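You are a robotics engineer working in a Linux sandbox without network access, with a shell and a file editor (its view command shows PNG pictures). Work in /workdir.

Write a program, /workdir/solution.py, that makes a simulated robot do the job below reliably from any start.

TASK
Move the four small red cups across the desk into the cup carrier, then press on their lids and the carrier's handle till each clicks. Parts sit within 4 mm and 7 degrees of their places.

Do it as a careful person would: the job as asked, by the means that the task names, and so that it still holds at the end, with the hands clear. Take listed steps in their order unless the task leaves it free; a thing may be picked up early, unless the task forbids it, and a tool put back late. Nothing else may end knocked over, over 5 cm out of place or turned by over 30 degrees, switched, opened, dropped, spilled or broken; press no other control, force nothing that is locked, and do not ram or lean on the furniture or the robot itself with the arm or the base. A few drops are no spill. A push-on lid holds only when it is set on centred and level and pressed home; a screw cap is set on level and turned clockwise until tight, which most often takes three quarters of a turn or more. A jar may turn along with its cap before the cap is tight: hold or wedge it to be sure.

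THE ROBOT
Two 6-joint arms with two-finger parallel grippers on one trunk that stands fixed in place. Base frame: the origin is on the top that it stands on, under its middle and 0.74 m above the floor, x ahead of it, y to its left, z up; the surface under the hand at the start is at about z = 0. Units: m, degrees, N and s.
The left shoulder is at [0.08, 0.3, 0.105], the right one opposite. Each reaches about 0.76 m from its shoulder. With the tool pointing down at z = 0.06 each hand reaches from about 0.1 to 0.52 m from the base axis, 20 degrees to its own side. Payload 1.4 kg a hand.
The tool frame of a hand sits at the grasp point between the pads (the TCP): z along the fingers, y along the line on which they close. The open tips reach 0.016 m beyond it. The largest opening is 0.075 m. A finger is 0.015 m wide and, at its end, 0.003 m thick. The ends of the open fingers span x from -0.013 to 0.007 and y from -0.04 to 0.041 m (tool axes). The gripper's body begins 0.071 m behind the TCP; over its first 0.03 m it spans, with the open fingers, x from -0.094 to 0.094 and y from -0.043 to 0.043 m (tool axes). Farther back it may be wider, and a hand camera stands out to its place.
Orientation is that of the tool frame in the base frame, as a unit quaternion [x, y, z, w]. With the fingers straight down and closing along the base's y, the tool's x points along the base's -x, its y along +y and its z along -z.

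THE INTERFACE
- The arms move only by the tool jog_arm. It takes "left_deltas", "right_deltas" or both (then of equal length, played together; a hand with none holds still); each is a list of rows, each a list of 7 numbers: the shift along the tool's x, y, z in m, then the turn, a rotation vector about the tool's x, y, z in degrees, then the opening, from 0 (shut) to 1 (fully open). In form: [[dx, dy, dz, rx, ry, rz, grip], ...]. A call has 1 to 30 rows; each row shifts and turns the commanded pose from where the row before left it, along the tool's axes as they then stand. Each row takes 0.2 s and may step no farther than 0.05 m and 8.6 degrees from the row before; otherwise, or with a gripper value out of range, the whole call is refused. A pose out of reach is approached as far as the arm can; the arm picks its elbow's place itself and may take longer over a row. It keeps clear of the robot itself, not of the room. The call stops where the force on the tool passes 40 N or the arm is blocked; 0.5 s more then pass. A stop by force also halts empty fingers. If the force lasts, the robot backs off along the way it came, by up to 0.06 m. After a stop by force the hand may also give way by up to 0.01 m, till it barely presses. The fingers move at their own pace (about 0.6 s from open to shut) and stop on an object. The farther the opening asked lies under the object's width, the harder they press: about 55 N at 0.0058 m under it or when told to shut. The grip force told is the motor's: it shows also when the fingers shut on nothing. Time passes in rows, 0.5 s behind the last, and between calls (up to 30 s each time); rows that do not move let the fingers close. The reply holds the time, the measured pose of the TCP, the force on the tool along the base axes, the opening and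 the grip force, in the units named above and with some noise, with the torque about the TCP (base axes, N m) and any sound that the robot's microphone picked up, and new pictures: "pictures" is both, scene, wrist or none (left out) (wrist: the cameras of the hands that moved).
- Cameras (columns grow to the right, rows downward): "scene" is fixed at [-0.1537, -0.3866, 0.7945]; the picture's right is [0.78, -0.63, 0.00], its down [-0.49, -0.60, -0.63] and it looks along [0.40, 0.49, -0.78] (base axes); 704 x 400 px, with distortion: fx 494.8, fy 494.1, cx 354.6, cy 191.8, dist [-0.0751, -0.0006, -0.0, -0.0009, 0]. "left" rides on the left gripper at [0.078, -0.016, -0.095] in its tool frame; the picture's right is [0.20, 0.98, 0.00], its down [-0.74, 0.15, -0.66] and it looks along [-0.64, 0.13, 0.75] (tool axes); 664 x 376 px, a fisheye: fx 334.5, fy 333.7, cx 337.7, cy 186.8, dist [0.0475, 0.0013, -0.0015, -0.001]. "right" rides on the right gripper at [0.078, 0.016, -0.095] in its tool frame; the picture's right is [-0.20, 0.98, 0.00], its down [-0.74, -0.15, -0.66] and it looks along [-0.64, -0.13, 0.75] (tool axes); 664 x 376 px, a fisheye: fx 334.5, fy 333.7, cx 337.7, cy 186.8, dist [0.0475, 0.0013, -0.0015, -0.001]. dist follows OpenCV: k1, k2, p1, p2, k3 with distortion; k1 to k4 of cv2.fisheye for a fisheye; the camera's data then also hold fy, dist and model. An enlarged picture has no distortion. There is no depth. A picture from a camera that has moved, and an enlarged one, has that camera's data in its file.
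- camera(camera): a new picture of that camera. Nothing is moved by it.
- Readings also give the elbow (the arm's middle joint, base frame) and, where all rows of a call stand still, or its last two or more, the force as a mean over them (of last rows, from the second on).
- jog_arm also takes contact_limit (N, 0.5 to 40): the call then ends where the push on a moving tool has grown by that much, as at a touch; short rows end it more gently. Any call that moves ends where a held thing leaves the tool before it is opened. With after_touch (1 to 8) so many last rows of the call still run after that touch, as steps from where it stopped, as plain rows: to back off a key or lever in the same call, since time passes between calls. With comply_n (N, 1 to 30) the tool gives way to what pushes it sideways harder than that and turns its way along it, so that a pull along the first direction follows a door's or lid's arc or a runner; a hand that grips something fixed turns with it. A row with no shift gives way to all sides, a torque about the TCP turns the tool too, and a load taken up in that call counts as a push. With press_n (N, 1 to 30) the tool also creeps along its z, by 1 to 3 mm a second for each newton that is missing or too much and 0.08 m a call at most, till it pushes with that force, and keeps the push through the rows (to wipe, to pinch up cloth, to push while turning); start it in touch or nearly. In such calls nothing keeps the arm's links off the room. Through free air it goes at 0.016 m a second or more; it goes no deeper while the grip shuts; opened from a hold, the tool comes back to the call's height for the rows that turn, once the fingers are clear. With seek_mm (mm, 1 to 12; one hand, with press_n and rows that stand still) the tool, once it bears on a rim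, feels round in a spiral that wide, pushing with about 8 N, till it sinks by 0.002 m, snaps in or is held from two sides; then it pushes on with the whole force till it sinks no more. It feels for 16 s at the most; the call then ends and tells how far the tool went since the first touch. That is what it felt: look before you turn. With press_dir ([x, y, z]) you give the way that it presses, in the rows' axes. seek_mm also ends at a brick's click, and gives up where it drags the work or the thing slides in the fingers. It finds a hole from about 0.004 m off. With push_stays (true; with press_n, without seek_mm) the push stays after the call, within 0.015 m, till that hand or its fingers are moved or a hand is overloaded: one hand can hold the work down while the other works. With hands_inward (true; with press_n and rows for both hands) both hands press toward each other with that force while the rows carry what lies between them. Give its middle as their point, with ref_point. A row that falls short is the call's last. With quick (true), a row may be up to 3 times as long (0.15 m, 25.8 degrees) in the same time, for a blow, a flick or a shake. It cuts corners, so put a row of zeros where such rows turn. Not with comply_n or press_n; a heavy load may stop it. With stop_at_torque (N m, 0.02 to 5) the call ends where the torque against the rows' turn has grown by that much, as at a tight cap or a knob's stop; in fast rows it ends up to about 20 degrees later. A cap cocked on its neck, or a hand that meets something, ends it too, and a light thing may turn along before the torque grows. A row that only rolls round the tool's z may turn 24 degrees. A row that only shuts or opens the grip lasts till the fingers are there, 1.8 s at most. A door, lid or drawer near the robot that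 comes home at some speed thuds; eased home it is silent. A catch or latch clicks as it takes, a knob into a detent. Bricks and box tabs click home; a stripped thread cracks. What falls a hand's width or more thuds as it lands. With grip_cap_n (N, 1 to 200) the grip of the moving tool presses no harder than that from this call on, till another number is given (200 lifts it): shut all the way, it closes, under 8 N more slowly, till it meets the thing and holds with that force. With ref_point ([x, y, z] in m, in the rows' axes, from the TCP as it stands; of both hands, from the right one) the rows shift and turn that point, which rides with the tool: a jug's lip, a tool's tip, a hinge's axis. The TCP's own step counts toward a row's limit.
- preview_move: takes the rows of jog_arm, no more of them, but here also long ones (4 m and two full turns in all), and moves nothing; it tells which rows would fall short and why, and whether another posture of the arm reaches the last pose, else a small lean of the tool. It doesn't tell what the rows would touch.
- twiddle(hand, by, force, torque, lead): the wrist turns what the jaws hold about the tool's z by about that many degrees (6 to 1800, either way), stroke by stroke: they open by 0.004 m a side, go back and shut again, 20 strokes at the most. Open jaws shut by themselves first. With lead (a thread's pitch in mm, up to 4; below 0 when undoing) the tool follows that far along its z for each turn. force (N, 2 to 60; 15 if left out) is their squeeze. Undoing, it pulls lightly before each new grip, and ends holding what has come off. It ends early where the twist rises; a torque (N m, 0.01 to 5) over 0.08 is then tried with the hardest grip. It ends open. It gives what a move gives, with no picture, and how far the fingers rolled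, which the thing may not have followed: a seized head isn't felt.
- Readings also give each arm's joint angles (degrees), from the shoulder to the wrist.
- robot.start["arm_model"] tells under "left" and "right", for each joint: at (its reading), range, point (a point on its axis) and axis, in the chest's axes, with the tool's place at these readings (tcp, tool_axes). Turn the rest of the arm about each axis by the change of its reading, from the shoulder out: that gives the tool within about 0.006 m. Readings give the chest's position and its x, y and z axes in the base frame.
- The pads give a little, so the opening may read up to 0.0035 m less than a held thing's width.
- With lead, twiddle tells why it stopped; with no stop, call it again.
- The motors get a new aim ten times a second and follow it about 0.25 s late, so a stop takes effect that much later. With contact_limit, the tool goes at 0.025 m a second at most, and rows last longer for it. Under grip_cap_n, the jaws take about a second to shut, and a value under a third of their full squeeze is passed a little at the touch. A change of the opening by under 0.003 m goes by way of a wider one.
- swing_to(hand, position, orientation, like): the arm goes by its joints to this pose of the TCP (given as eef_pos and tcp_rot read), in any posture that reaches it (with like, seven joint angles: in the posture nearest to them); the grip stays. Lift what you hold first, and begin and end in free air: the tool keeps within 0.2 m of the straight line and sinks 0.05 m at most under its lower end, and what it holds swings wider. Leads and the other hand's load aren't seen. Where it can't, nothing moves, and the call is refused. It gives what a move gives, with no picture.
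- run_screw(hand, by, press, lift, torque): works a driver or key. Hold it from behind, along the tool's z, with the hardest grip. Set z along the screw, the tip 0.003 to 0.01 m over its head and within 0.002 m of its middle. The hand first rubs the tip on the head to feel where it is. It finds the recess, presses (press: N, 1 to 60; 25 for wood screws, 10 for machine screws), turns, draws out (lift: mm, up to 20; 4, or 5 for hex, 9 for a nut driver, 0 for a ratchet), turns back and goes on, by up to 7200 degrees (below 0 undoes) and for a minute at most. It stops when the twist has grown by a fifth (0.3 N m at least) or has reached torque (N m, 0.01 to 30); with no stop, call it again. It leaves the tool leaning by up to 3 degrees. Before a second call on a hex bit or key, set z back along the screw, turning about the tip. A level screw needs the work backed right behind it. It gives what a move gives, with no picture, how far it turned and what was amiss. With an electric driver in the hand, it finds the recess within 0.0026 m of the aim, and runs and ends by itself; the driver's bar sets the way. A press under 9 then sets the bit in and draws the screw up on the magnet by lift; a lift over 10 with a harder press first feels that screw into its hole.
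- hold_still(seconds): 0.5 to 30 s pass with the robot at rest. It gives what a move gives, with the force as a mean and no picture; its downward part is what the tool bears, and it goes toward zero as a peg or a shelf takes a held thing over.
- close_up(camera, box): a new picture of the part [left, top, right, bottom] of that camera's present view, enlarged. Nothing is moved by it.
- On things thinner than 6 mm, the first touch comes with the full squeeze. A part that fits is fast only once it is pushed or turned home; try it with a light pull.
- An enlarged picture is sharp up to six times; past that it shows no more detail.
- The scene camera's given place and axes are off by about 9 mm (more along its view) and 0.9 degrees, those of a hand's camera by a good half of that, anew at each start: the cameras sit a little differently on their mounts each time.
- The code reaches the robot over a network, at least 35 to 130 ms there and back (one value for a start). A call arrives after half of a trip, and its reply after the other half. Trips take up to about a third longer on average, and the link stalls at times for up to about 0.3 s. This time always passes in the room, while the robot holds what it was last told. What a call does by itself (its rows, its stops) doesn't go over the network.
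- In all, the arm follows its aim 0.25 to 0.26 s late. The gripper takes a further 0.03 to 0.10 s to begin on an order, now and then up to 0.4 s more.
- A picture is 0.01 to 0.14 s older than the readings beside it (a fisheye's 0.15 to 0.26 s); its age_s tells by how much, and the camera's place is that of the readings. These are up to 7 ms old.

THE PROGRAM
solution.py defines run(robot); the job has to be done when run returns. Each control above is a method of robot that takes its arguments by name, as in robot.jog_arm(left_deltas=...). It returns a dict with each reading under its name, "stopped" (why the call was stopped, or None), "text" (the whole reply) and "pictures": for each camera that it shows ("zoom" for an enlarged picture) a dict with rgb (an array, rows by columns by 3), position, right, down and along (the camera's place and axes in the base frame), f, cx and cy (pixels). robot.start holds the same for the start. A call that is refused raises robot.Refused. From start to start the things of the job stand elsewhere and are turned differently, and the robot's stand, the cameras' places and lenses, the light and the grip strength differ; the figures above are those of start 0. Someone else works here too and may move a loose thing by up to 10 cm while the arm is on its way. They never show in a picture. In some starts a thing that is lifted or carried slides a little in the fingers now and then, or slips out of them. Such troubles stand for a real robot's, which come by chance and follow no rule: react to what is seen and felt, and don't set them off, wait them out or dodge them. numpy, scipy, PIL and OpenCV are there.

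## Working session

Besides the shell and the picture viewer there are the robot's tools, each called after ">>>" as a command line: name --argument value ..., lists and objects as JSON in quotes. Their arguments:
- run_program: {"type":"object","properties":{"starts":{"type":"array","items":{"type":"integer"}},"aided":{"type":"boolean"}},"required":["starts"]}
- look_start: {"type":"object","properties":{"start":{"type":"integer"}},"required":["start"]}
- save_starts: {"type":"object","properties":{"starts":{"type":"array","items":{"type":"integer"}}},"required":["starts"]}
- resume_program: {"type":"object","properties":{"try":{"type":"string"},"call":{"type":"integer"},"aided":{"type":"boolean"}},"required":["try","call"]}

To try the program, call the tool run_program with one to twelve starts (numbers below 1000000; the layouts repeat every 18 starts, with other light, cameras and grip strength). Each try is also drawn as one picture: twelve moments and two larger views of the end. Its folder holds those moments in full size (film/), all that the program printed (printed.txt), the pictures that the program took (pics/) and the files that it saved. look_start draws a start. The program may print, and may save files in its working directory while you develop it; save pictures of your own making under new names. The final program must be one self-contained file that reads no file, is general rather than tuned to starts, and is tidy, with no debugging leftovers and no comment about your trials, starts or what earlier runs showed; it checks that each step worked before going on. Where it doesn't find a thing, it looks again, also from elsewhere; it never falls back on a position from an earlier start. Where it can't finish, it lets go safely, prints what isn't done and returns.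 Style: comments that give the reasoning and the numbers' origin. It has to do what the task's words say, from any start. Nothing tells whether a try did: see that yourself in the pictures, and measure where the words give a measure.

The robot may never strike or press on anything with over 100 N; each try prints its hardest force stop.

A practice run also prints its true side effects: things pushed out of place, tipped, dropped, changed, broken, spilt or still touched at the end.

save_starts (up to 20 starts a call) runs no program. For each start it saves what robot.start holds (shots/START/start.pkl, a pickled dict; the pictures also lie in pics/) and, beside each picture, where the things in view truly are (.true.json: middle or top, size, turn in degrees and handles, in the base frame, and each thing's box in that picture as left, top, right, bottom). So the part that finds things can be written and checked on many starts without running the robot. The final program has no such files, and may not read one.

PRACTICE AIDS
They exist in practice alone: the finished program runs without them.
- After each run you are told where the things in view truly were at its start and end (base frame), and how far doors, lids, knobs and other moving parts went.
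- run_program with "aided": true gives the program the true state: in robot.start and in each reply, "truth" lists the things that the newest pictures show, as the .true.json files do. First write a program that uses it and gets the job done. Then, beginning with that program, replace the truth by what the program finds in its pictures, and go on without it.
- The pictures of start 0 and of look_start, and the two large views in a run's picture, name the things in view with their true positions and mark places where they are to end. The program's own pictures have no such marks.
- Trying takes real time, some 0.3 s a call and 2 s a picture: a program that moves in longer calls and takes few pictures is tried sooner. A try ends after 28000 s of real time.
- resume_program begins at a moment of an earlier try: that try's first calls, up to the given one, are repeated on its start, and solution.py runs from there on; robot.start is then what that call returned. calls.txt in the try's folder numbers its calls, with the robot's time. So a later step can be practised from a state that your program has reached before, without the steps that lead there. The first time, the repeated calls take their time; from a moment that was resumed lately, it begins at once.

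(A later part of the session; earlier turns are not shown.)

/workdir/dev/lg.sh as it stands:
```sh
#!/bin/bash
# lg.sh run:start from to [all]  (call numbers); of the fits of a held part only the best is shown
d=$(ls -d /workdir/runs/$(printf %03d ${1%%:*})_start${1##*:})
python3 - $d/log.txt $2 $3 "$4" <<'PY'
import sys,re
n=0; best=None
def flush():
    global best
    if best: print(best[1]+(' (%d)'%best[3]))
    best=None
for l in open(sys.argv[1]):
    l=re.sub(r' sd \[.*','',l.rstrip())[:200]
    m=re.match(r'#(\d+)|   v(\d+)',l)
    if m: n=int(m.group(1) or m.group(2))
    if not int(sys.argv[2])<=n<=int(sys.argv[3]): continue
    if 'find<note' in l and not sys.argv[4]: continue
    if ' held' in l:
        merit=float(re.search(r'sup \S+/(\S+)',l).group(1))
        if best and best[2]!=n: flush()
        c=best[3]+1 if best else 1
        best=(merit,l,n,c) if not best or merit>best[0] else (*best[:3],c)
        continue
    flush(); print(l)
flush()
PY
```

```bash
cd /workdir/dev; ./lg.sh 22:21 282 364
```

```text
#282 434.3 l fingers<take n3 [462.8,94.7,91.0] F [-3.3,1.4,1.0] gap 6.8 8N grip_cap_n=6
#283 435.5 l fingers<take n3 [462.8,94.7,91.0] F [-3.4,0.1,1.7] gap 6.8 8N grip_cap_n=200
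#284 437.1 l move<take n5 [461.5,95.8,113.8] F [-11.1,5.2,-4.4] gap 6.8 8N  err [-1.1,1.6,-5.0] rot [0.1,0.2,-0.1]
   v285 inspect<take held1.000 [464.1,91.9,34.0] d [0.3,-2.0,1.6] tilt [1.6,1.0] yaw 90.7 sup 0.91/0.66 seen 0.46 (1)
#286 440.4 l move<go n12 [326.9,94.4,205.8] F [7.6,-4.0,5.2] gap 6.8 9N  err [4.2,0.7,0.2] rot [-0.1,-0.5,0.3]
   v287 inspect<align held1.000 [332.7,91.0,124.6] d [-0.1,-0.1,0.5] tilt [-0.7,0.8] yaw 90.9 sup 0.83/0.50 seen 0.45 (1)
   v287 track<align carrier [324.2,92.5,10.8] d [-4.3,1.0,-1.5] tilt [0.3,0.9] yaw 90.8 sup 0.79/0.50 seen 0.56
#288 443.2 l move<settle n8 [318.2,95.4,159.1] F [5.7,-2.0,2.8] gap 6.8 8N  err [-1.1,2.0,0.6] rot [0.1,0.1,0.3] off [2.1,1.2,48.6]
#289 444.5 l nudge<settle n4 [318.8,93.4,159.3] F [6.9,-2.8,3.7] gap 6.8 8N  e 1.8 1.8 went [0.2,-0.1,0.1,-0.5,-0.0,0.0]
   v290 inspect<align held1.000 [324.4,90.9,78.9] d [-0.2,-0.1,0.2] tilt [-1.2,0.9] yaw 90.8 sup 0.96/0.59 seen 0.48 (1)
   v290 track<align carrier [326.2,91.2,12.5] d [2.0,-1.3,1.6] tilt [-0.1,0.9] yaw 90.6 sup 0.80/0.48 seen 0.70
#291 446.7 l move<settle n5 [321.2,92.4,139.6] F [0.9,1.7,2.9] gap 6.8 8N  err [0.3,1.3,2.0] rot [-0.1,-0.3,0.1] off [1.1,-0.7,28.0]
   v292 inspect<align held1.000 [326.8,91.5,59.7] d [-0.2,0.3,0.0] tilt [0.0,0.9] yaw 90.5 sup 0.93/0.67 seen 0.47 (1)
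   v292 track<align carrier [326.8,90.5,11.7] d [0.5,-0.7,-0.7] tilt [-0.2,0.8] yaw 90.6 sup 0.80/0.46 seen 0.70
#293 449.0 l move<enter n6 [319.0,92.9,126.8] F [5.2,-2.9,5.9] gap 6.8 8N  err [-1.9,1.8,3.6] rot [0.0,-0.1,-0.1] off [1.8,1.8,15.5]
#294 450.4 l move<enter n4 [319.3,90.4,125.4] F [0.0,0.1,7.6] gap 6.8 8N  err [-1.0,-0.0,5.4] rot [-0.3,-0.2,0.0] off [-0.4,0.8,14.4]
#295 451.8 l move<enter n4 [320.0,87.5,123.8] F [-0.3,-0.8,7.7] gap 6.8 8N  err [-0.3,-3.0,6.3] rot [-1.1,-0.3,-0.1] off [-4.6,0.0,12.4]
#296 453.4 l move<press n5 [321.5,81.7,119.1] F [2.0,-2.6,8.8] gap 7.0 9N  err [1.4,-8.8,7.4] rot [-2.5,-0.9,-0.6] off [-12.3,-2.4,7.6]
#297 454.7 l move<press n4 [322.8,76.5,113.7] F [1.6,-3.7,8.9] gap 7.0 10N  err [2.6,-14.3,10.0] rot [-4.1,-1.0,-0.8] off [-20.1,-3.5,2.5]
#298 456.3 l move<press n5 [322.8,71.0,105.9] F [-0.5,-4.6,8.6] gap 7.0 9N  err [2.8,-20.0,9.6] rot [-5.9,-0.9,-1.1] off [-28.3,-3.4,-5.5]
#299 457.9 l move<press n5 [322.9,67.7,99.6] F [-2.5,-4.5,9.2] gap 7.0 9N  err [3.1,-23.4,13.5] rot [-6.9,-0.8,-1.2] off [-33.2,-3.4,-11.4]
#300 458.8 l move<press n2 [322.8,66.2,100.0] F [-2.2,-2.2,5.5] gap 6.8 9N  err [-0.0,-1.5,-0.0] rot [-0.5,0.0,-0.1] off [-35.3,-3.3,-11.4]
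!! the handle did not go home put<work
#301 460.2 l recover<persist n4 [322.8,66.2,99.9] F [-1.9,-3.5,4.6] gap 6.8 8N
#302 462.4 l move<recover n8 [325.3,71.8,149.8] F [-7.2,3.6,-4.5] gap 6.8 8N  err [0.9,4.3,-9.1] rot [1.1,-0.0,0.2] off [-29.7,-3.7,38.6]
#303 467.1 l move<go n20 [271.3,124.6,232.9] F [3.7,-3.9,3.4] gap 6.8 8N  err [2.4,-2.7,3.0] rot [-0.1,-0.6,0.3]
   v304 track<review carrier [329.0,93.9,10.5] d [2.2,3.4,-1.2] tilt [-0.2,0.8] yaw 91.0 sup 0.80/0.48 seen 0.75
#305 471.5 l move<go n17 [321.5,97.3,202.4] F [0.1,-1.2,1.6] gap 6.8 8N  err [-2.5,2.5,-0.2] rot [0.4,0.2,0.0]
   v306 inspect<align held1.000 [325.4,132.4,150.3] d [0.6,-4.6,3.1] tilt [31.9,1.5] yaw 90.3 sup 0.83/0.55 seen 0.40 (36)
   v306 track<align carrier [325.9,92.9,11.7] d [-3.0,-1.1,1.2] tilt [0.1,0.9] yaw 90.8 sup 0.77/0.48 seen 0.62
#307 477.7 l move<settle n10 [323.2,95.5,143.6] F [5.7,-2.7,2.0] gap 6.8 8N  err [1.4,1.7,-1.0] rot [0.5,-0.2,0.3] off [2.2,-1.7,47.0]
#308 479.0 l nudge<settle n4 [322.5,94.2,144.8] F [6.6,-2.2,2.3] gap 6.8 8N  e 1.9 2.0 went [-0.1,-0.0,0.0,-0.1,-0.9,-0.0]
   v309 inspect<align held1.000 [327.6,91.7,79.1] d [0.4,-0.1,-0.2] tilt [0.9,0.4] yaw 91.1 sup 0.80/0.50 seen 0.42 (1)
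   v309 track<align carrier [327.7,90.2,12.8] d [1.8,-2.6,1.1] tilt [-0.0,0.8] yaw 90.4 sup 0.64/0.37 seen 0.66
#310 481.2 l move<settle n5 [323.6,94.0,123.5] F [-1.1,-1.7,3.5] gap 6.8 9N  err [0.3,0.9,0.0] rot [-0.1,-0.3,0.0] off [0.8,-0.6,26.0]
   v311 inspect<align held1.000 [328.2,95.2,60.0] d [0.0,-0.0,0.1] tilt [5.4,0.8] yaw 90.9 sup 0.65/0.43 seen 0.42 (36)
   v311 track<align carrier [328.2,90.0,12.5] d [0.5,-0.2,-0.3] tilt [0.1,0.8] yaw 90.5 sup 0.56/0.29 seen 0.78
#312 486.0 l move<settle n3 [324.2,95.3,117.4] F [6.7,-1.5,1.2] gap 6.8 8N  err [0.5,0.9,-1.6] rot [0.1,0.2,0.3] off [1.0,-0.3,21.4]
#313 487.4 l nudge<settle n4 [324.7,94.0,120.5] F [6.3,-0.9,1.3] gap 6.8 8N  e 1.4 1.5 went [0.0,-0.4,0.0,-0.5,-0.4,0.0]
#314 488.7 l nudge<settle n4 [322.8,94.6,118.2] F [6.5,-0.9,1.9] gap 6.8 8N  e 2.4 2.5 went [-0.1,-0.2,0.8,-0.4,-0.2,-0.1]
   v315 inspect<align held1.000 [327.8,89.3,54.0] d [-0.1,0.5,0.1] tilt [0.1,0.9] yaw 90.3 sup 0.88/0.51 seen 0.41 (1)
   v315 track<align carrier [327.8,90.1,13.0] d [-0.4,0.1,0.5] tilt [-0.0,1.1] yaw 90.6 sup 0.53/0.31 seen 0.79
#316 490.8 l move<enter n5 [325.2,94.1,113.5] F [-0.7,0.0,4.3] gap 6.8 8N  err [1.9,-0.8,5.3] rot [-0.7,-0.9,-0.3] off [-1.5,-2.7,17.4]
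#317 492.2 l move<enter n4 [324.2,90.4,112.9] F [-1.6,1.6,5.1] gap 6.8 8N  err [2.3,-3.1,7.6] rot [-1.4,-0.6,0.0] off [-4.6,-2.8,16.8]
!! the handle did not go home put<work
#318 493.5 l recover<persist n4 [324.3,90.4,112.8] F [-2.6,1.4,4.2] gap 6.8 8N
#319 495.1 l move<recover n5 [324.5,91.2,140.4] F [0.2,-0.5,-4.7] gap 6.8 8N  err [-0.5,-0.1,-4.2] rot [-0.3,-0.5,-0.0] off [-5.0,-2.4,43.8]
#320 500.7 l move<go n24 [264.4,129.7,236.3] F [-3.6,5.4,-5.3] gap 6.8 8N  err [0.8,-0.2,3.2] rot [-0.3,0.0,-0.1]
   v321 track<review carrier [328.5,94.3,10.3] d [0.7,4.2,-2.7] tilt [0.1,1.0] yaw 90.9 sup 0.81/0.46 seen 0.76
#322 506.1 l move<go n22 [324.3,98.5,188.9] F [5.1,-1.9,2.9] gap 6.8 8N  err [0.2,1.6,2.2] rot [0.8,-0.4,0.5]
   v323 inspect<align held1.000 [329.4,93.9,124.6] d [0.3,0.3,-0.3] tilt [1.8,0.7] yaw 90.8 sup 0.92/0.59 seen 0.41 (1)
   v323 track<align carrier [329.5,89.3,14.0] d [1.0,-5.0,3.7] tilt [-0.0,0.1] yaw 90.6 sup 0.86/0.49 seen 0.34
#324 508.8 l move<settle n8 [323.6,92.0,148.5] F [4.4,1.0,3.6] gap 6.8 8N  err [1.4,0.2,2.9] rot [-0.3,-0.6,-0.0]
#325 510.2 l nudge<settle n4 [322.4,92.3,145.2] F [6.6,0.6,2.1] gap 6.8 8N  e 1.5 1.8 went [0.0,-0.0,0.7,-0.5,0.1,0.2]
   v326 inspect<align held1.000 [329.5,87.3,81.1] d [0.0,0.1,-0.0] tilt [-0.1,0.1] yaw 90.7 sup 0.90/0.59 seen 0.41 (1)
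   v326 track<align carrier [327.9,89.4,13.4] d [-1.6,0.1,-0.6] tilt [-0.0,0.6] yaw 90.3 sup 0.61/0.37 seen 0.66
#327 512.3 l move<settle n5 [324.8,92.7,121.3] F [-0.8,-0.9,3.4] gap 6.8 8N  err [2.3,-0.5,-1.6] rot [-0.1,-0.2,0.0] off [-2.4,-2.6,24.5]
#328 513.7 l nudge<settle n4 [323.7,93.5,119.7] F [-1.1,-2.1,1.6] gap 6.8 8N  e 1.9 2.0 went [-0.1,-0.0,0.3,0.2,-0.0,-0.6]
#329 515.0 l nudge<settle n4 [321.6,94.4,118.6] F [-3.5,-2.4,0.4] gap 6.8 8N  e 1.2 1.6 went [-0.3,0.2,0.1,0.6,-0.5,-0.1]
#330 516.4 l nudge<settle n4 [321.6,94.5,118.7] F [-2.7,-1.1,-0.7] gap 6.8 8N  e 1.2 1.8 went [-0.0,-0.0,0.0,-0.1,-0.0,0.1]
#331 517.8 l nudge<settle n4 [321.6,94.5,119.0] F [-4.5,-0.1,-2.2] gap 6.8 8N  e 1.3 2.0 went [0.0,-0.0,-0.0,0.0,0.1,0.1]
   v332 inspect<align held1.000 [326.4,88.8,55.0] d [0.1,0.8,0.2] tilt [0.4,1.3] yaw 90.0 sup 0.88/0.51 seen 0.41 (1)
   v332 track<align carrier [328.5,89.7,12.5] d [0.5,0.3,-0.8] tilt [-0.1,0.7] yaw 90.4 sup 0.52/0.31 seen 0.80
#333 519.7 l nudge<settle n4 [323.5,93.9,121.3] F [-6.7,-0.5,-2.7] gap 6.8 8N  e 3.3 3.4 went [-0.1,-0.1,-0.1,-0.4,0.1,0.0]
   v334 inspect<align held1.000 [328.2,87.8,57.4] d [-0.0,0.1,0.1] tilt [-0.1,0.9] yaw 90.0 sup 0.79/0.54 seen 0.40 (1)
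   v334 track<align carrier [327.8,89.4,12.5] d [-0.6,-0.3,0.0] tilt [-0.2,0.8] yaw 90.1 sup 0.51/0.31 seen 0.79
#335 522.0 l move<enter n6 [330.3,91.9,118.4] F [0.6,0.1,2.9] gap 6.8 8N  err [7.6,-1.5,10.5] rot [-0.8,-2.4,0.1] off [-4.1,-10.0,22.7]
!! the handle did not go home put<work
#336 523.4 l recover<persist n4 [330.3,92.0,118.2] F [-0.1,0.2,2.8] gap 6.8 8N
#337 524.9 l move<recover n5 [335.0,90.2,149.4] F [0.0,-2.1,-3.7] gap 6.8 8N  err [4.9,-1.7,5.3] rot [-0.7,-1.9,0.1]
#338 530.8 l move<go n25 [263.6,131.1,234.0] F [-4.2,3.7,-6.5] gap 6.8 9N  err [0.1,1.5,0.8] rot [-0.4,0.1,0.1]
   v339 track<review carrier [328.6,93.7,10.3] d [0.7,4.3,-2.2] tilt [-0.0,0.9] yaw 90.9 sup 0.81/0.47 seen 0.78
#340 536.1 l move<go n22 [326.2,100.2,188.5] F [5.2,-1.0,2.6] gap 6.8 8N  err [0.4,1.4,1.9] rot [0.6,-0.4,0.1]
   v341 inspect<align held1.000 [330.9,95.5,124.1] d [-0.2,0.7,-0.6] tilt [0.2,0.9] yaw 90.9 sup 0.80/0.51 seen 0.42 (1)
   v341 track<align carrier [329.7,88.9,14.1] d [1.2,-4.7,3.8] tilt [-0.3,0.3] yaw 90.3 sup 0.84/0.50 seen 0.33
#342 538.9 l move<settle n8 [326.6,93.5,146.1] F [1.2,1.8,3.5] gap 6.8 8N  err [1.8,1.3,0.3] rot [-0.1,-0.1,0.5] off [1.2,-3.8,48.3]
#343 540.2 l nudge<settle n4 [325.4,92.6,144.9] F [1.4,1.1,2.6] gap 6.8 8N  e 1.7 1.7 went [0.2,0.0,0.3,-0.3,-0.2,0.1]
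   v344 inspect<align held1.000 [332.3,89.0,81.5] d [0.0,0.0,0.8] tilt [1.2,0.6] yaw 90.2 sup 0.98/0.71 seen 0.41 (1)
   v344 track<align carrier [328.0,89.7,12.9] d [-1.7,0.7,-1.2] tilt [0.0,0.6] yaw 90.2 sup 0.59/0.36 seen 0.63
#345 542.3 l move<settle n5 [324.6,93.4,122.2] F [0.2,-1.3,2.9] gap 6.8 9N  err [0.2,-1.9,0.4] rot [0.1,-0.6,-0.5] off [-1.8,-2.6,26.4]
#346 543.6 l nudge<settle n4 [324.3,94.5,120.1] F [-0.4,-1.0,3.0] gap 6.8 9N  e 1.4 1.5 went [-0.2,0.1,0.4,-0.2,-0.2,-0.4]
   v347 inspect<align held1.000 [329.9,88.5,56.8] d [-0.0,0.4,0.0] tilt [-0.2,0.3] yaw 89.7 sup 0.81/0.53 seen 0.40 (1)
   v347 track<align carrier [328.0,90.1,12.8] d [-0.0,0.5,-0.0] tilt [0.2,0.8] yaw 90.2 sup 0.53/0.34 seen 0.78
#348 545.5 l nudge<settle n4 [324.8,96.4,116.2] F [-2.3,-0.7,2.8] gap 6.8 8N  e 1.9 2.1 went [-0.6,0.3,0.8,-0.8,-0.1,0.2]
#349 546.9 l nudge<settle n4 [324.1,95.4,117.5] F [-2.5,-1.1,1.0] gap 6.8 8N  e 1.4 1.7 went [-0.0,0.2,-0.3,0.4,-0.7,-0.3]
#350 548.2 l nudge<settle n4 [324.5,96.0,117.3] F [-3.7,-1.9,-0.3] gap 6.8 8N  e 1.2 1.4 went [-0.2,0.0,0.1,-0.1,-0.2,-0.1]
   v351 inspect<align held1.000 [329.4,89.2,53.9] d [0.1,0.0,-0.1] tilt [-0.8,1.1] yaw 90.2 sup 0.81/0.51 seen 0.40 (1)
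   v351 track<align carrier [328.1,90.2,12.9] d [0.1,0.1,0.1] tilt [0.2,0.8] yaw 90.3 sup 0.57/0.30 seen 0.77
#352 550.1 l nudge<settle n4 [325.0,96.7,117.3] F [-4.1,-0.9,-0.6] gap 6.8 8N  e 1.8 2.0 went [-0.3,-0.1,0.2,-0.1,-0.0,-0.3]
   v353 inspect<align held1.000 [330.0,89.9,53.8] d [-0.0,0.3,0.1] tilt [-0.9,1.0] yaw 90.3 sup 0.81/0.53 seen 0.40 (1)
   v353 track<align carrier [327.8,90.0,12.9] d [-0.3,-0.2,-0.0] tilt [0.1,1.2] yaw 90.4 sup 0.55/0.30 seen 0.77
#354 552.1 l move<enter n5 [323.2,93.6,108.1] F [1.0,2.3,3.6] gap 6.8 8N  err [-1.0,0.0,0.8] rot [-1.0,0.2,-0.0] off [-1.0,-0.6,12.9]
#355 553.7 l move<press n5 [322.8,93.8,97.2] F [-1.1,2.8,4.8] gap 6.8 8N  err [-1.1,0.2,1.9] rot [-0.9,0.1,-0.0] off [-0.8,-0.5,2.0]
#356 554.8 l move<press n3 [322.5,93.2,94.5] F [-0.7,5.0,7.3] gap 6.8 8N  heard: snap err [-1.1,-0.4,6.8] rot [-1.2,-0.1,-0.1] off [-1.7,-0.7,-1.1]
#357 555.8 l move<press n2 [322.6,93.1,94.9] F [0.9,2.0,4.7] gap 7.0 9N  err [-0.2,-0.5,0.1] rot [-0.2,-0.1,-0.1] off [-2.4,-0.6,-1.0]
#358 557.2 l fingers<let_go n3 [320.9,89.9,97.8] F [1.8,1.8,5.5] gap 19.7 0N
#359 559.8 l move<let_go n10 [318.4,91.2,187.4] F [-0.4,-0.9,-4.5] gap 19.9 0N  err [-3.4,0.8,-6.7] rot [-0.0,0.2,-0.2]
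#360 561.3 l fingers<let_go n3 [318.2,91.2,188.9] F [2.0,-0.7,-2.0] gap 75.0 0N
   v361 track<put carrier [328.5,86.7,13.1] d [0.7,-3.4,0.2] tilt [-0.1,0.6] yaw 90.6 sup 0.86/0.54 seen 0.30
   v361 sits<put handle [329.4,86.7,32.5] d [0.7,-0.0,0.4] tilt [-0.4,-0.2] yaw 89.7 sup 0.83/0.66 seen 0.49
#362 567.0 l move<go n22 [287.3,111.1,210.0] F [-4.6,5.6,-6.2] gap 75.0 0N  err [1.6,1.3,0.9] rot [-0.4,-0.6,0.4]
   v363 track<review carrier [329.7,90.8,10.6] d [1.2,4.1,-2.5] tilt [-0.5,0.5] yaw 91.2 sup 0.76/0.46 seen 0.91
   v363 sits<review cup [375.5,46.6,17.0] d [1.7,-2.1,2.9] tilt [1.1,1.8] yaw 91.2 sup 0.27/0.16 seen 1.00
   v363 sits<review cup [288.1,46.8,21.3] d [0.5,0.0,6.5] tilt [-4.2,-2.4] yaw 91.2 sup 0.52/0.39 seen 1.00
   v363 sits<review cup [372.7,134.6,15.8] d [0.8,-0.3,2.5] tilt [-1.8,-3.3] yaw 91.2 sup 0.42/0.26 seen 1.00
   v363 sits<review cup [285.7,134.1,14.1] d [-0.0,1.1,0.0] tilt [-0.8,0.2] yaw 91.3 sup 0.70/0.39 seen 0.39
   v363 sits<review lid [375.1,48.7,83.5] d [0.6,-0.6,-0.5] tilt [-0.2,1.2] yaw 91.2 sup 0.56/0.48 seen 1.00
   v363 sits<review lid [288.9,46.5,83.8] d [0.6,-0.9,-1.0] tilt [-0.2,0.4] yaw 91.2 sup 1.00/0.81 seen 1.00
   v363 sits<review lid [373.1,135.4,82.8] d [0.6,-0.1,-0.5] tilt [-0.6,1.1] yaw 91.2 sup 0.77/0.63 seen 1.00
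   v363 sits<review lid [286.5,133.6,83.7] d [0.1,-0.0,-0.4] tilt [-1.9,-0.2] yaw 91.2 sup 0.77/0.54 seen 0.77
   v363 sits<review handle [330.1,90.6,30.2] d [0.2,-0.4,0.6] tilt [-1.0,0.0] yaw 90.4 sup 0.82/0.54 seen 1.00
#364 572.7 l move<go n20 [260.8,399.1,183.3] F [4.8,0.3,3.7] gap 75.0 0N  err [-0.4,-0.6,4.0] rot [0.2,0.0,-0.5]
left bend [0.0,-0.2,-0.1,2.8,1.2,-3.3] offset [11.6,-5.9,0.3] mount [85.2,-12.1,-92.8] clicks 5 fric [0.7,1.0,0.4,0.5,0.9,1.0]
right bend [0.0,0.0,0.0,0.0,0.0,0.0] offset [0.0,0.0,0.0] mount [77.7,15.6,-94.7] clicks 0 fric [1.0,1.0,1.0,1.0,1.0,1.0]
cpu 117 calls 364
```

```bash
cd /workdir/dev; grep -H "grip_cap_n=200" ../runs/02[12]_*/log.txt | cut -c1-170; echo; ./lg.sh 22:24 258 285
```

```text
../runs/021_start19/log.txt:#324 515.0 l fingers<take n3 [465.2,104.2,88.5] F [0.4,-0.7,-0.2] gap 6.4 38N grip_cap_n=200 
../runs/021_start26/log.txt:#259 443.3 l fingers<take n3 [421.0,50.0,85.5] F [-2.5,0.8,1.8] gap 6.1 56N grip_cap_n=200 
../runs/021_start27/log.txt:#245 411.6 l fingers<take n3 [468.1,95.8,87.4] F [-7.5,3.6,0.6] gap 6.2 47N grip_cap_n=200 
../runs/021_start29/log.txt:#285 478.0 l fingers<take n3 [466.3,50.4,85.0] F [-2.0,0.5,1.1] gap 6.2 53N grip_cap_n=200 
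../runs/021_start30/log.txt:#278 488.6 l fingers<take n3 [465.0,41.0,91.7] F [1.5,1.0,0.8] gap 6.6 21N grip_cap_n=200 
../runs/022_start21/log.txt:#283 435.5 l fingers<take n3 [462.8,94.7,91.0] F [-3.4,0.1,1.7] gap 6.8 8N grip_cap_n=200 
../runs/022_start22/log.txt:#250 430.5 l fingers<take n3 [463.7,92.2,94.7] F [4.8,-2.6,0.8] gap 6.5 31N grip_cap_n=200 
../runs/022_start23/log.txt:#305 535.5 r fingers<take n3 [416.3,37.8,88.7] F [4.2,3.4,-0.5] gap 6.4 36N grip_cap_n=200 
../runs/022_start24/log.txt:#251 427.3 l fingers<take n3 [468.2,90.7,92.4] F [9.8,-3.9,2.7] gap 6.3 34N grip_cap_n=200 
../runs/022_start32/log.txt:#267 469.7 l fingers<take n3 [463.0,92.4,90.6] F [0.3,0.0,3.3] gap 6.5 29N grip_cap_n=200 
../runs/022_start38/log.txt:#279 448.1 l fingers<take n3 [463.0,90.1,91.9] F [-5.7,3.4,0.9] gap 6.5 37N grip_cap_n=200 

   v258 inspect<align held1.000 [326.9,93.2,78.9] d [0.1,-0.0,0.2] tilt [-0.2,0.1] yaw 89.5 sup 0.96/0.74 seen 0.46 (1)
   v258 track<align carrier [325.2,92.9,12.0] d [0.3,-0.8,0.3] tilt [-0.1,0.2] yaw 89.4 sup 0.78/0.50 seen 0.64
#259 438.2 l move<settle n5 [325.1,88.4,135.4] F [7.3,-3.8,3.2] gap 6.3 34N  err [-2.1,1.9,0.3] rot [-0.0,-0.0,-0.1] off [1.8,2.0,26.3]
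#260 439.6 l nudge<settle n4 [325.3,88.1,135.3] F [2.4,0.4,-0.4] gap 6.3 34N  e 2.0 2.0 went [0.1,0.1,-0.0,-0.0,0.1,0.1]
#261 440.9 l nudge<settle n4 [327.1,86.6,135.7] F [5.0,-2.5,1.6] gap 6.3 34N  e 1.8 1.8 went [-0.0,-0.1,0.1,-0.7,-0.1,-0.1]
   v262 inspect<align held1.000 [326.8,91.8,57.0] d [0.1,0.1,0.1] tilt [-0.5,-0.5] yaw 89.3 sup 0.98/0.74 seen 0.45 (1)
   v262 track<align carrier [325.3,93.2,12.0] d [0.0,0.2,0.0] tilt [-0.2,0.1] yaw 89.4 sup 0.79/0.51 seen 0.66
#263 442.9 l nudge<settle n4 [326.8,86.5,134.5] F [6.0,-2.9,3.0] gap 6.3 34N  e 2.5 2.8 went [0.1,-0.3,0.5,-0.2,0.2,-0.1]
   v264 inspect<align held1.000 [326.4,91.7,55.9] d [0.0,0.2,0.1] tilt [-0.3,-0.6] yaw 89.2 sup 0.96/0.70 seen 0.45 (1)
   v264 track<align carrier [325.2,92.7,11.9] d [-0.1,-0.4,-0.1] tilt [-0.2,0.2] yaw 89.4 sup 0.79/0.50 seen 0.66
#265 444.8 l nudge<settle n4 [325.7,86.8,132.6] F [3.6,-2.0,1.0] gap 6.3 34N  e 2.0 2.2 went [-0.0,-0.4,0.7,-0.2,-0.1,0.2]
   v266 inspect<align held1.000 [325.4,92.6,54.6] d [0.0,0.1,0.2] tilt [-0.2,-0.5] yaw 89.3 sup 0.93/0.65 seen 0.46 (1)
   v266 track<align carrier [325.4,92.8,11.8] d [0.2,0.1,-0.1] tilt [-0.2,0.2] yaw 89.3 sup 0.78/0.51 seen 0.65
#267 446.9 l move<enter n5 [327.8,87.6,125.8] F [1.2,-1.9,3.5] gap 6.3 34N  err [-0.8,0.2,5.2] rot [-0.6,-0.5,-0.3] off [-0.6,0.1,17.2]
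#268 448.2 l move<enter n4 [327.8,88.3,125.1] F [3.3,-3.5,7.6] gap 6.3 34N  err [-0.7,0.8,7.5] rot [-0.5,-0.6,-0.1] off [0.1,-0.0,16.5]
#269 449.8 l move<enter n5 [327.4,88.6,124.6] F [1.5,-0.5,7.5] gap 6.3 34N  err [-1.2,1.1,10.0] rot [-0.6,-0.7,0.2] off [0.2,0.2,16.0]
!! the handle did not go home put<work
#270 451.2 l recover<persist n4 [327.3,88.9,124.4] F [0.1,-1.9,7.3] gap 6.3 34N
#271 452.8 l move<recover n5 [328.0,89.5,155.6] F [-3.7,1.3,-4.2] gap 6.3 34N  err [0.5,0.2,-1.0] rot [-0.4,-0.5,0.1] off [0.1,-0.7,47.1]
#272 457.4 l move<go n20 [267.4,129.6,234.3] F [3.9,-2.4,4.8] gap 6.3 34N  err [0.4,-1.5,3.6] rot [-0.9,-0.7,-0.6]
   v273 track<review carrier [326.2,94.7,10.7] d [0.8,1.8,-1.1] tilt [-0.2,0.5] yaw 89.6 sup 0.84/0.50 seen 0.71
#274 462.4 l move<go n19 [328.6,90.8,201.3] F [-1.0,-1.1,1.8] gap 6.3 34N  err [-1.2,1.3,1.4] rot [-0.2,-0.1,0.2]
   v275 inspect<align held1.000 [325.9,95.2,123.6] d [0.2,0.0,0.1] tilt [-0.3,0.5] yaw 90.0 sup 0.98/0.69 seen 0.46 (1)
   v275 track<align carrier [325.0,94.4,11.4] d [-1.2,-0.3,0.7] tilt [0.0,0.2] yaw 89.5 sup 0.82/0.53 seen 0.53
#276 465.1 l move<settle n8 [325.5,90.8,153.7] F [5.5,-3.7,3.1] gap 6.3 34N  err [-2.1,3.1,-2.0] rot [0.8,0.8,0.1] off [4.2,3.2,46.0]
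#277 466.5 l nudge<settle n4 [326.6,88.0,155.2] F [5.7,-2.8,3.7] gap 6.3 34N  e 3.8 3.9 went [0.3,-0.4,0.3,-0.9,0.2,-0.0]
   v278 inspect<align held1.000 [325.4,94.5,77.1] d [-0.1,-0.0,-0.0] tilt [0.2,0.2] yaw 89.3 sup 0.96/0.69 seen 0.46 (1)
   v278 track<align carrier [325.4,93.3,11.9] d [0.4,-1.0,0.5] tilt [-0.1,0.2] yaw 89.4 sup 0.78/0.50 seen 0.65
#279 468.6 l move<settle n5 [326.4,86.6,134.7] F [6.2,-2.9,2.9] gap 6.3 34N  err [-0.8,0.4,0.2] rot [0.1,-0.0,-0.2] off [0.5,0.8,26.2]
   v280 inspect<align held1.000 [325.6,92.9,56.8] d [0.0,0.0,0.1] tilt [0.0,0.0] yaw 89.2 sup 0.96/0.69 seen 0.46 (1)
   v280 track<align carrier [325.9,92.4,11.8] d [0.6,-0.9,-0.1] tilt [-0.2,0.1] yaw 89.4 sup 0.78/0.49 seen 0.66
#281 470.9 l move<enter n6 [326.5,88.1,125.1] F [4.8,-4.6,4.1] gap 6.3 34N  err [-2.4,1.2,4.9] rot [-0.4,-0.2,-0.1] off [0.6,2.1,16.9]
#282 472.3 l move<enter n4 [327.1,89.1,123.5] F [3.4,-3.9,3.8] gap 6.3 34N  err [-2.0,1.9,6.2] rot [-0.5,-0.3,0.3] off [1.2,1.6,15.2]
#283 473.7 l move<enter n4 [326.3,87.6,117.7] F [0.4,0.4,2.9] gap 6.3 34N  err [-1.9,1.8,3.7] rot [-0.4,-0.3,0.3] off [1.2,1.5,9.7]
#284 475.2 l move<press n5 [326.3,87.5,111.5] F [-0.9,-0.1,3.2] gap 6.3 34N  err [-1.9,1.7,3.5] rot [-0.3,-0.3,-0.0] off [1.3,1.6,3.6]
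#285 476.4 l move<press n3 [326.5,87.4,108.4] F [3.0,-2.5,11.0] gap 6.3 34N  heard: snap err [-1.7,1.6,8.3] rot [-0.4,-0.3,-0.0] off [1.1,1.3,0.3]
```

```bash
cd /workdir/dev; ./lg.sh 22:23 178 200; echo; ./lg.sh 22:23 274 292
```

```text
#178 331.3 r fingers<let_go n3 [235.1,-3.6,97.2] F [-0.8,0.0,2.6] gap 75.0 0N
#179 332.9 r move<let_go n5 [235.6,-2.7,136.6] F [-1.6,-1.7,-4.4] gap 75.0 0N  err [0.5,0.9,0.4] rot [0.2,-0.1,0.1]
   v180 track<put carrier [276.5,42.9,11.6] d [-0.6,-1.0,0.8] tilt [-0.1,0.2] yaw 89.7 sup 0.78/0.42 seen 0.85
   v180 sits<put lid [234.3,1.6,84.3] d [0.9,1.4,-1.0] tilt [0.7,-0.1] yaw 89.7 sup 0.89/0.56 seen 1.00
#181 337.2 r move<go n14 [199.7,-197.9,82.2] F [0.0,-0.4,2.1] gap 75.0 0N  err [-0.6,-1.7,-0.5] rot [-0.3,0.4,0.1]
#183 340.3 r move<go n5 [199.3,-195.8,66.1] F [0.9,-1.5,3.6] gap 75.0 0N  err [1.0,0.6,0.8] rot [0.1,0.1,0.4]
   v184 follow<take lid [200.9,-193.5,9.9] d [-0.6,0.1,0.4] tilt [-0.3,0.1] yaw -0.0 sup 0.99/0.83 seen 1.00
#185 341.5 r move<settle n5 [199.8,-195.1,63.8] F [1.0,-1.3,3.8] gap 75.0 0N  right hand out of reach, approached as far as the arm can: row 2 (row 2: the arm would meet the robot's body; short by 0.0
!! the right hand did not get where it was sent move<settle
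#186 342.9 r recover<persist n4 [199.8,-195.1,63.7] F [0.8,-2.5,4.1] gap 75.0 0N
#187 345.9 r move<let_go n12 [199.1,-195.0,170.7] F [-1.0,-4.1,-4.5] gap 75.0 0N  err [-0.8,0.0,-5.3] rot [-0.3,0.2,-0.2]
#189 351.2 r move<go n13 [234.6,-26.2,204.9] F [-4.2,-6.7,-6.9] gap 75.0 0N  err [0.5,0.5,-1.4] rot [-0.0,-0.1,-0.2]
   v190 track<review carrier [277.2,41.8,10.8] d [0.7,-1.1,-0.7] tilt [0.1,-0.0] yaw 89.8 sup 0.76/0.44 seen 0.89
   v190 sits<review cup [320.0,-1.7,15.0] d [-0.1,-0.2,0.7] tilt [0.1,-0.5] yaw 89.8 sup 0.65/0.52 seen 1.00
   v190 sits<review cup [233.9,-1.4,19.2] d [-0.1,-0.2,5.0] tilt [1.8,-1.3] yaw 89.9 sup 0.69/0.37 seen 0.53
   v190 sits<review cup [320.6,83.9,15.0] d [0.2,-0.8,0.6] tilt [0.2,-0.6] yaw 89.8 sup 0.62/0.44 seen 1.00
   v190 sits<review cup [234.0,84.1,15.6] d [-0.2,-0.9,1.2] tilt [0.1,-0.2] yaw 89.8 sup 0.60/0.49 seen 0.91
   v190 sits<review lid [325.0,-1.6,86.7] d [4.8,-0.0,2.4] tilt [-2.4,2.0] yaw 89.9 sup 0.22/0.16 seen 0.95
   v190 sits<review lid [234.9,0.4,83.1] d [1.0,1.7,-1.2] tilt [-0.5,0.1] yaw 89.8 sup 0.84/0.59 seen 0.83
   v190 sits<review lid [325.4,85.6,87.7] d [5.0,0.9,3.3] tilt [-4.3,0.2] yaw 89.8 sup 0.27/0.20 seen 1.00
   v190 sits<review lid [238.3,88.0,87.2] d [4.1,3.1,2.8] tilt [-3.6,-0.7] yaw 89.8 sup 0.30/0.22 seen 0.82
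   v190 sits<review handle [277.4,41.8,30.0] d [0.2,-0.0,0.1] tilt [0.1,0.4] yaw 89.9 sup 0.01/0.01 seen 1.00
#191 357.5 r move<go n14 [303.8,-142.9,84.8] F [-0.1,1.4,3.3] gap 75.0 0N  err [-2.0,-0.2,2.3] rot [-0.4,0.4,0.0]
#193 360.5 r move<go n5 [322.7,-130.7,63.8] F [-0.4,-0.2,3.4] gap 75.0 0N  err [0.2,0.4,-0.7] rot [-0.0,0.2,-0.1]
   v194 follow<take lid [325.0,-128.4,9.0] d [-0.7,0.0,0.4] tilt [-0.3,0.1] yaw -0.0 sup 0.99/0.83 seen 1.00
#195 362.1 r move<settle n4 [322.3,-131.1,44.5] F [-0.2,-1.4,3.1] gap 75.0 0N  err [1.0,-0.6,-0.4] rot [-0.0,-0.3,0.3]
   v196 follow<take lid [324.9,-128.1,8.9] d [-0.2,0.3,-0.1] tilt [-0.3,-0.1] yaw 0.0 sup 1.00/0.85 seen 1.00
#197 363.7 r move<settle n4 [321.5,-131.1,30.1] F [-0.2,-1.0,3.4] gap 75.0 0N  err [0.6,-1.2,-0.6] rot [-0.1,-0.1,-0.0]
   v198 follow<take lid [324.7,-128.1,9.1] d [-0.2,-0.0,0.2] tilt [-0.2,0.0] yaw 0.0 sup 0.99/0.82 seen 1.00
#199 365.3 r move<take n4 [321.2,-130.6,25.7] F [0.3,-0.5,7.5] gap 75.0 0N  err [0.6,-0.9,5.3] rot [-0.0,-0.0,-0.1]
#200 367.7 r fingers<take n3 [321.9,-130.0,25.6] F [1.1,-1.4,7.6] gap 61.3 10N grip_cap_n=6

#274 477.6 l move<go n19 [416.5,59.5,167.9] F [-3.7,1.3,1.4] gap 75.0 0N  err [-2.2,2.5,-1.0] rot [-3.1,-4.5,0.3]
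   v275 follow<take handle [416.8,41.6,12.6] d [-1.2,-2.1,-1.4] tilt [0.5,0.1] yaw 90.4 sup 0.88/0.70 seen 0.68
#276 479.5 l move<settle n5 [417.7,54.7,148.1] F [-10.0,6.3,-5.4] gap 75.0 0N  err [1.3,1.7,-0.2] rot [-0.3,0.2,0.1]
   v277 follow<take handle [415.9,40.4,12.8] d [-1.0,-1.2,0.2] tilt [0.2,0.2] yaw 90.4 sup 0.78/0.59 seen 0.81
#278 482.4 l move<settle n10 [416.2,53.3,92.4] F [0.5,1.5,2.6] gap 75.0 0N  err [1.1,0.8,3.8] rot [-0.0,-0.4,-0.0]
#279 483.8 l nudge<settle n4 [415.4,53.3,83.7] F [-3.3,2.7,0.0] gap 75.0 0N  e 0.9 1.6 went [0.1,0.9,0.5,-0.4,0.2,0.1]
#280 485.2 l nudge<settle n4 [414.6,52.2,84.6] F [5.2,-0.6,-0.5] gap 75.0 0N  e 0.6 1.9 went [0.2,-0.3,0.3,-0.2,-0.0,0.0]
#281 486.6 l nudge<settle n4 [414.6,52.0,86.6] F [4.6,-1.4,-2.0] gap 75.0 0N  e 0.4 1.7 went [0.0,-0.2,-0.1,0.1,-0.1,-0.0]
   v282 follow<take handle [416.3,40.4,13.9] d [0.5,0.0,1.1] tilt [0.2,0.4] yaw 90.7 sup 0.45/0.32 seen 1.00
!! a handle is not where it was follow<take
#283 488.2 l recover<persist n4 [414.5,51.9,86.8] F [3.4,-0.8,-0.8] gap 75.0 0N
#284 490.9 l move<let_go n10 [416.1,53.4,174.2] F [-9.6,5.3,-6.2] gap 75.0 0N  err [0.2,1.1,1.4] rot [-3.7,-5.5,0.0]
#286 496.1 l move<go n15 [240.2,102.6,207.4] F [4.6,-3.5,3.3] gap 75.0 0N  err [1.1,0.3,2.0] rot [-0.6,-0.4,-0.5]
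   v287 track<review carrier [279.6,44.3,11.0] d [1.8,1.2,-0.5] tilt [0.0,0.3] yaw 90.8 sup 0.81/0.47 seen 0.89
   v287 sits<review cup [324.0,1.5,18.5] d [0.7,-0.4,4.2] tilt [-3.8,-3.6] yaw 90.7 sup 0.50/0.29 seen 1.00
   v287 sits<review cup [238.3,0.1,21.3] d [1.1,-0.5,6.6] tilt [-5.3,-3.0] yaw 90.7 sup 0.47/0.32 seen 1.00
   v287 sits<review cup [325.7,87.9,21.6] d [3.7,-0.1,7.2] tilt [-2.4,-7.2] yaw 90.7 sup 0.49/0.28 seen 1.00
   v287 sits<review cup [236.5,87.3,15.1] d [0.7,0.5,0.4] tilt [-0.3,-0.0] yaw 90.8 sup 0.69/0.39 seen 0.36
   v287 sits<review lid [324.6,0.7,83.4] d [1.0,-1.1,-0.9] tilt [0.0,0.6] yaw 90.8 sup 1.00/0.85 seen 1.00
   v287 sits<review lid [237.6,0.3,84.2] d [0.1,-0.2,-0.5] tilt [0.2,0.3] yaw 90.8 sup 0.98/0.79 seen 1.00
   v287 sits<review lid [323.1,87.8,83.4] d [0.7,-0.2,-0.9] tilt [-0.1,0.7] yaw 90.8 sup 0.94/0.73 seen 1.00
   v287 sits<review lid [235.5,87.3,82.1] d [-0.7,0.5,-2.6] tilt [0.4,-0.1] yaw 90.8 sup 0.69/0.35 seen 0.66
   v287 sits<review handle [277.9,43.6,29.4] d [-1.8,-0.7,-0.6] tilt [1.4,-3.3] yaw 90.7 sup 0.03/0.02 seen 1.00
#288 503.8 l move<go n23 [258.8,391.4,177.9] F [1.0,-1.9,2.4] gap 75.0 0N  err [-3.3,3.1,1.2] rot [0.8,0.7,1.1]
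#289 509.9 r move<go n21 [357.5,-9.2,186.3] F [-6.6,-6.5,-6.2] gap 75.0 0N  err [-2.6,-0.0,-1.0] rot [0.3,0.3,0.6]
#291 514.9 r move<go n17 [422.0,38.5,169.7] F [-7.2,-2.3,-2.8] gap 75.0 0N  err [1.9,0.6,3.4] rot [3.9,-5.6,0.0]
   v292 follow<take handle [415.9,46.2,11.0] d [-3.2,2.4,1.2] tilt [-0.8,-0.1] yaw 89.9 sup 1.00/0.88 seen 0.44
```

```bash
cd /workdir/dev; grep -H "fingers<take" ../runs/0{18,19,20}_*/log.txt | grep -E "gap [567]\." | cut -c1-170; python3 show.py 22:23 2 2 277 282
```

```text
../runs/019_start16/log.txt:#236 370.5 l fingers<take n3 [414.6,247.1,86.8] F [0.5,0.9,4.1] gap 6.1 52N grip_cap_n=200 
../runs/019_start33/log.txt:#243 359.0 l fingers<take n3 [466.6,141.7,84.1] F [0.2,1.5,0.4] gap 6.1 56N grip_cap_n=200 
../runs/020_start0/log.txt:#320 532.8 l fingers<take n3 [410.1,36.2,100.2] F [5.9,-4.3,0.9] gap 6.3 55N grip_cap_n=200 
../runs/020_start12/log.txt:#285 500.7 l fingers<take n3 [466.0,38.4,93.5] F [2.5,-0.5,4.3] gap 6.4 60N grip_cap_n=200 
../runs/020_start15/log.txt:#266 414.6 l fingers<take n3 [467.1,145.3,87.7] F [-2.2,1.5,1.6] gap 6.2 56N grip_cap_n=200 
```

View /workdir/dev/a.png

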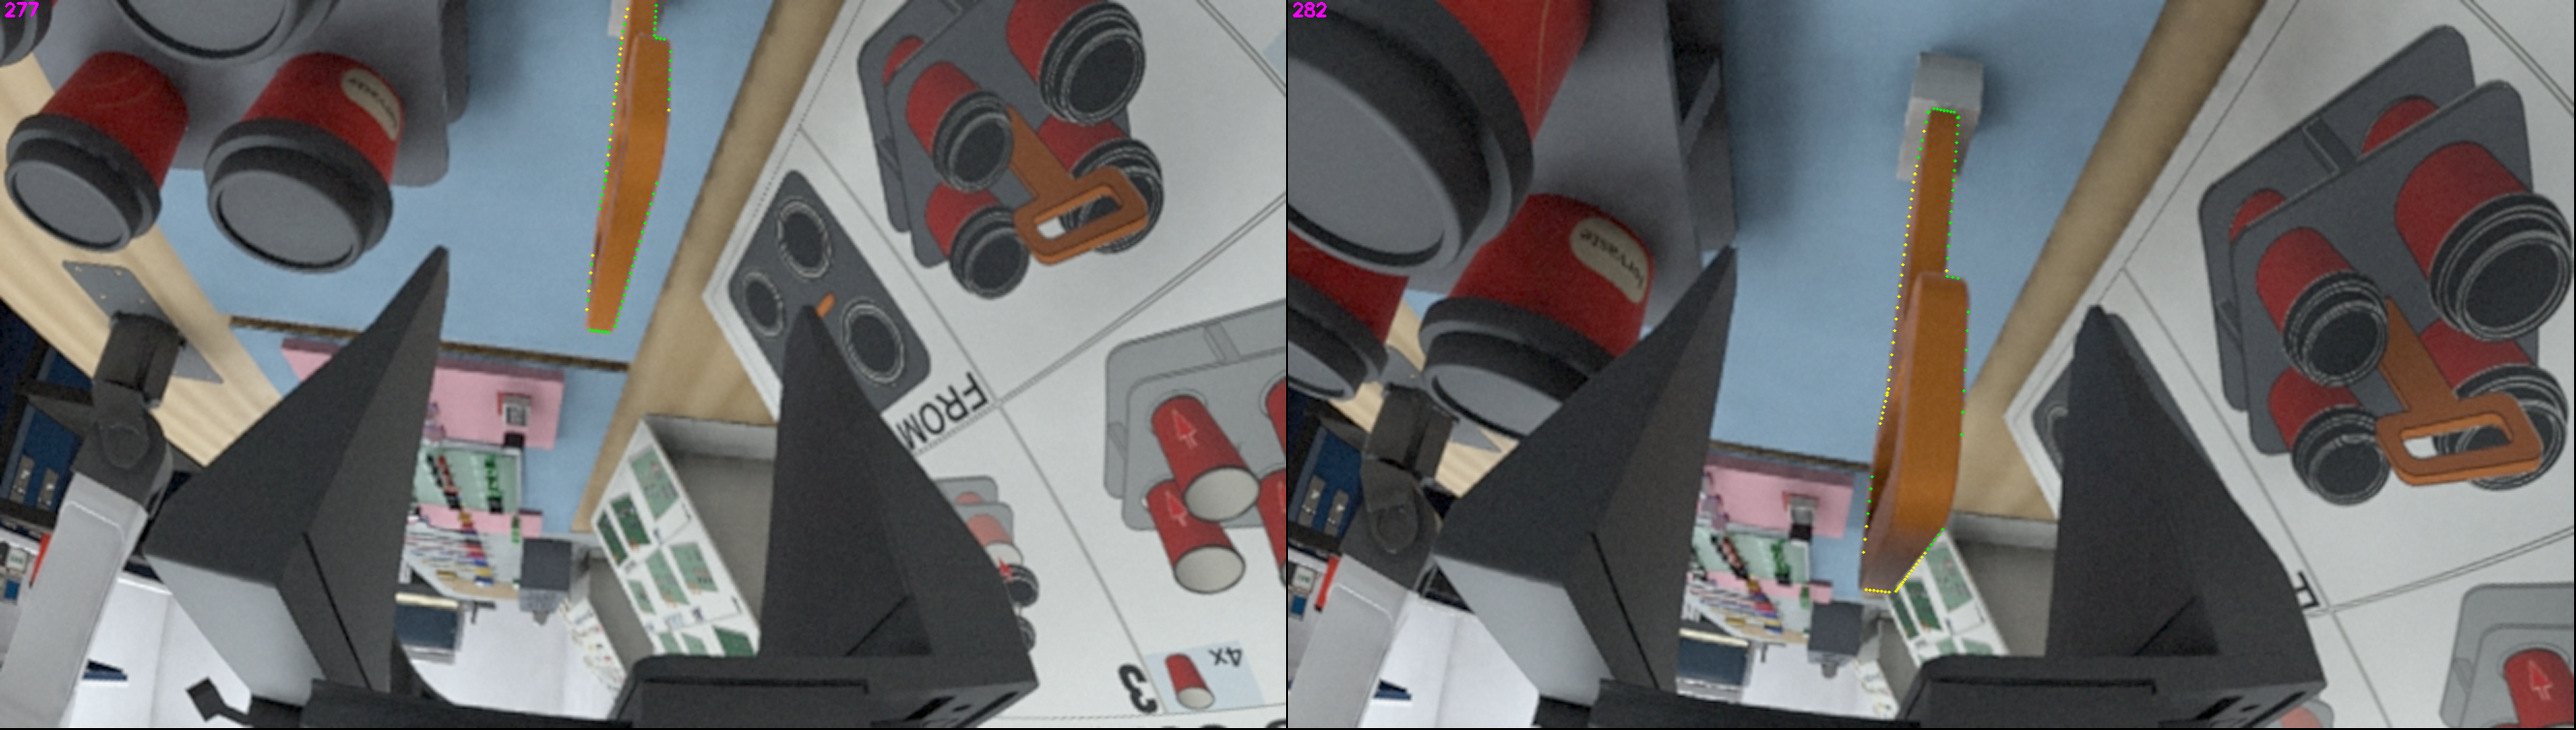

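```bash
cd /workdir/dev; cat show.py; python3 show.py 22:24 2 2 266 280 266r 280r
```

```text
# usage: show.py run scale cols n n n ...   (n = call number; optional crop n:x0,y0,x1,y1)
import sys,pickle,glob,cv2,numpy as np
run=glob.glob("/workdir/runs/%03d_start%s"%(int(sys.argv[1].split(":")[0]),(sys.argv[1].split(":")+["*"])[1]))[0]; k=float(sys.argv[2]); cols=int(sys.argv[3]); D=pickle.load(open(run+'/views.pkl','rb')); ims=[]
for a in sys.argv[4:]:
    raw=a.endswith('r'); n,*c=a.rstrip('r').split(':'); vs=[v for v in D if v['n']==int(n)]
    for v in vs[:1] if raw else vs:
        im=cv2.imdecode(v['jpg'],1)[...,::-1]; h,w=im.shape[:2]; x0,y0,x1,y1=map(int,c[0].split(',')) if c else (0,0,w,h); z=k*min(664/(x1-x0),376/(y1-y0))
        im=cv2.resize(im[y0:y1,x0:x1],None,fx=z,fy=z,interpolation=cv2.INTER_CUBIC); im=(255*(im/255.)**0.65).astype(np.uint8)
        for f in ([] if raw else v['fits']):
            for u,g in zip(f[3],f[4]):
                cv2.circle(im,tuple(int(t) for t in ((u-(x0,y0)+0.5)*z-0.5)*8),8,(0,255,0) if g else (0,255,255),-1,cv2.LINE_AA,3)
        o=np.zeros((int(376*k)+2,int(664*k)+2,3),np.uint8); o[:im.shape[0],:im.shape[1]]=im; cv2.putText(o,n,(4,16),0,0.6,(255,0,255),2); ims.append(o)
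while len(ims)%cols: ims.append(np.zeros_like(ims[0]))
cv2.imwrite('/workdir/dev/a.png',np.vstack([np.hstack(ims[i:i+cols]) for i in range(0,len(ims),cols)]))
```

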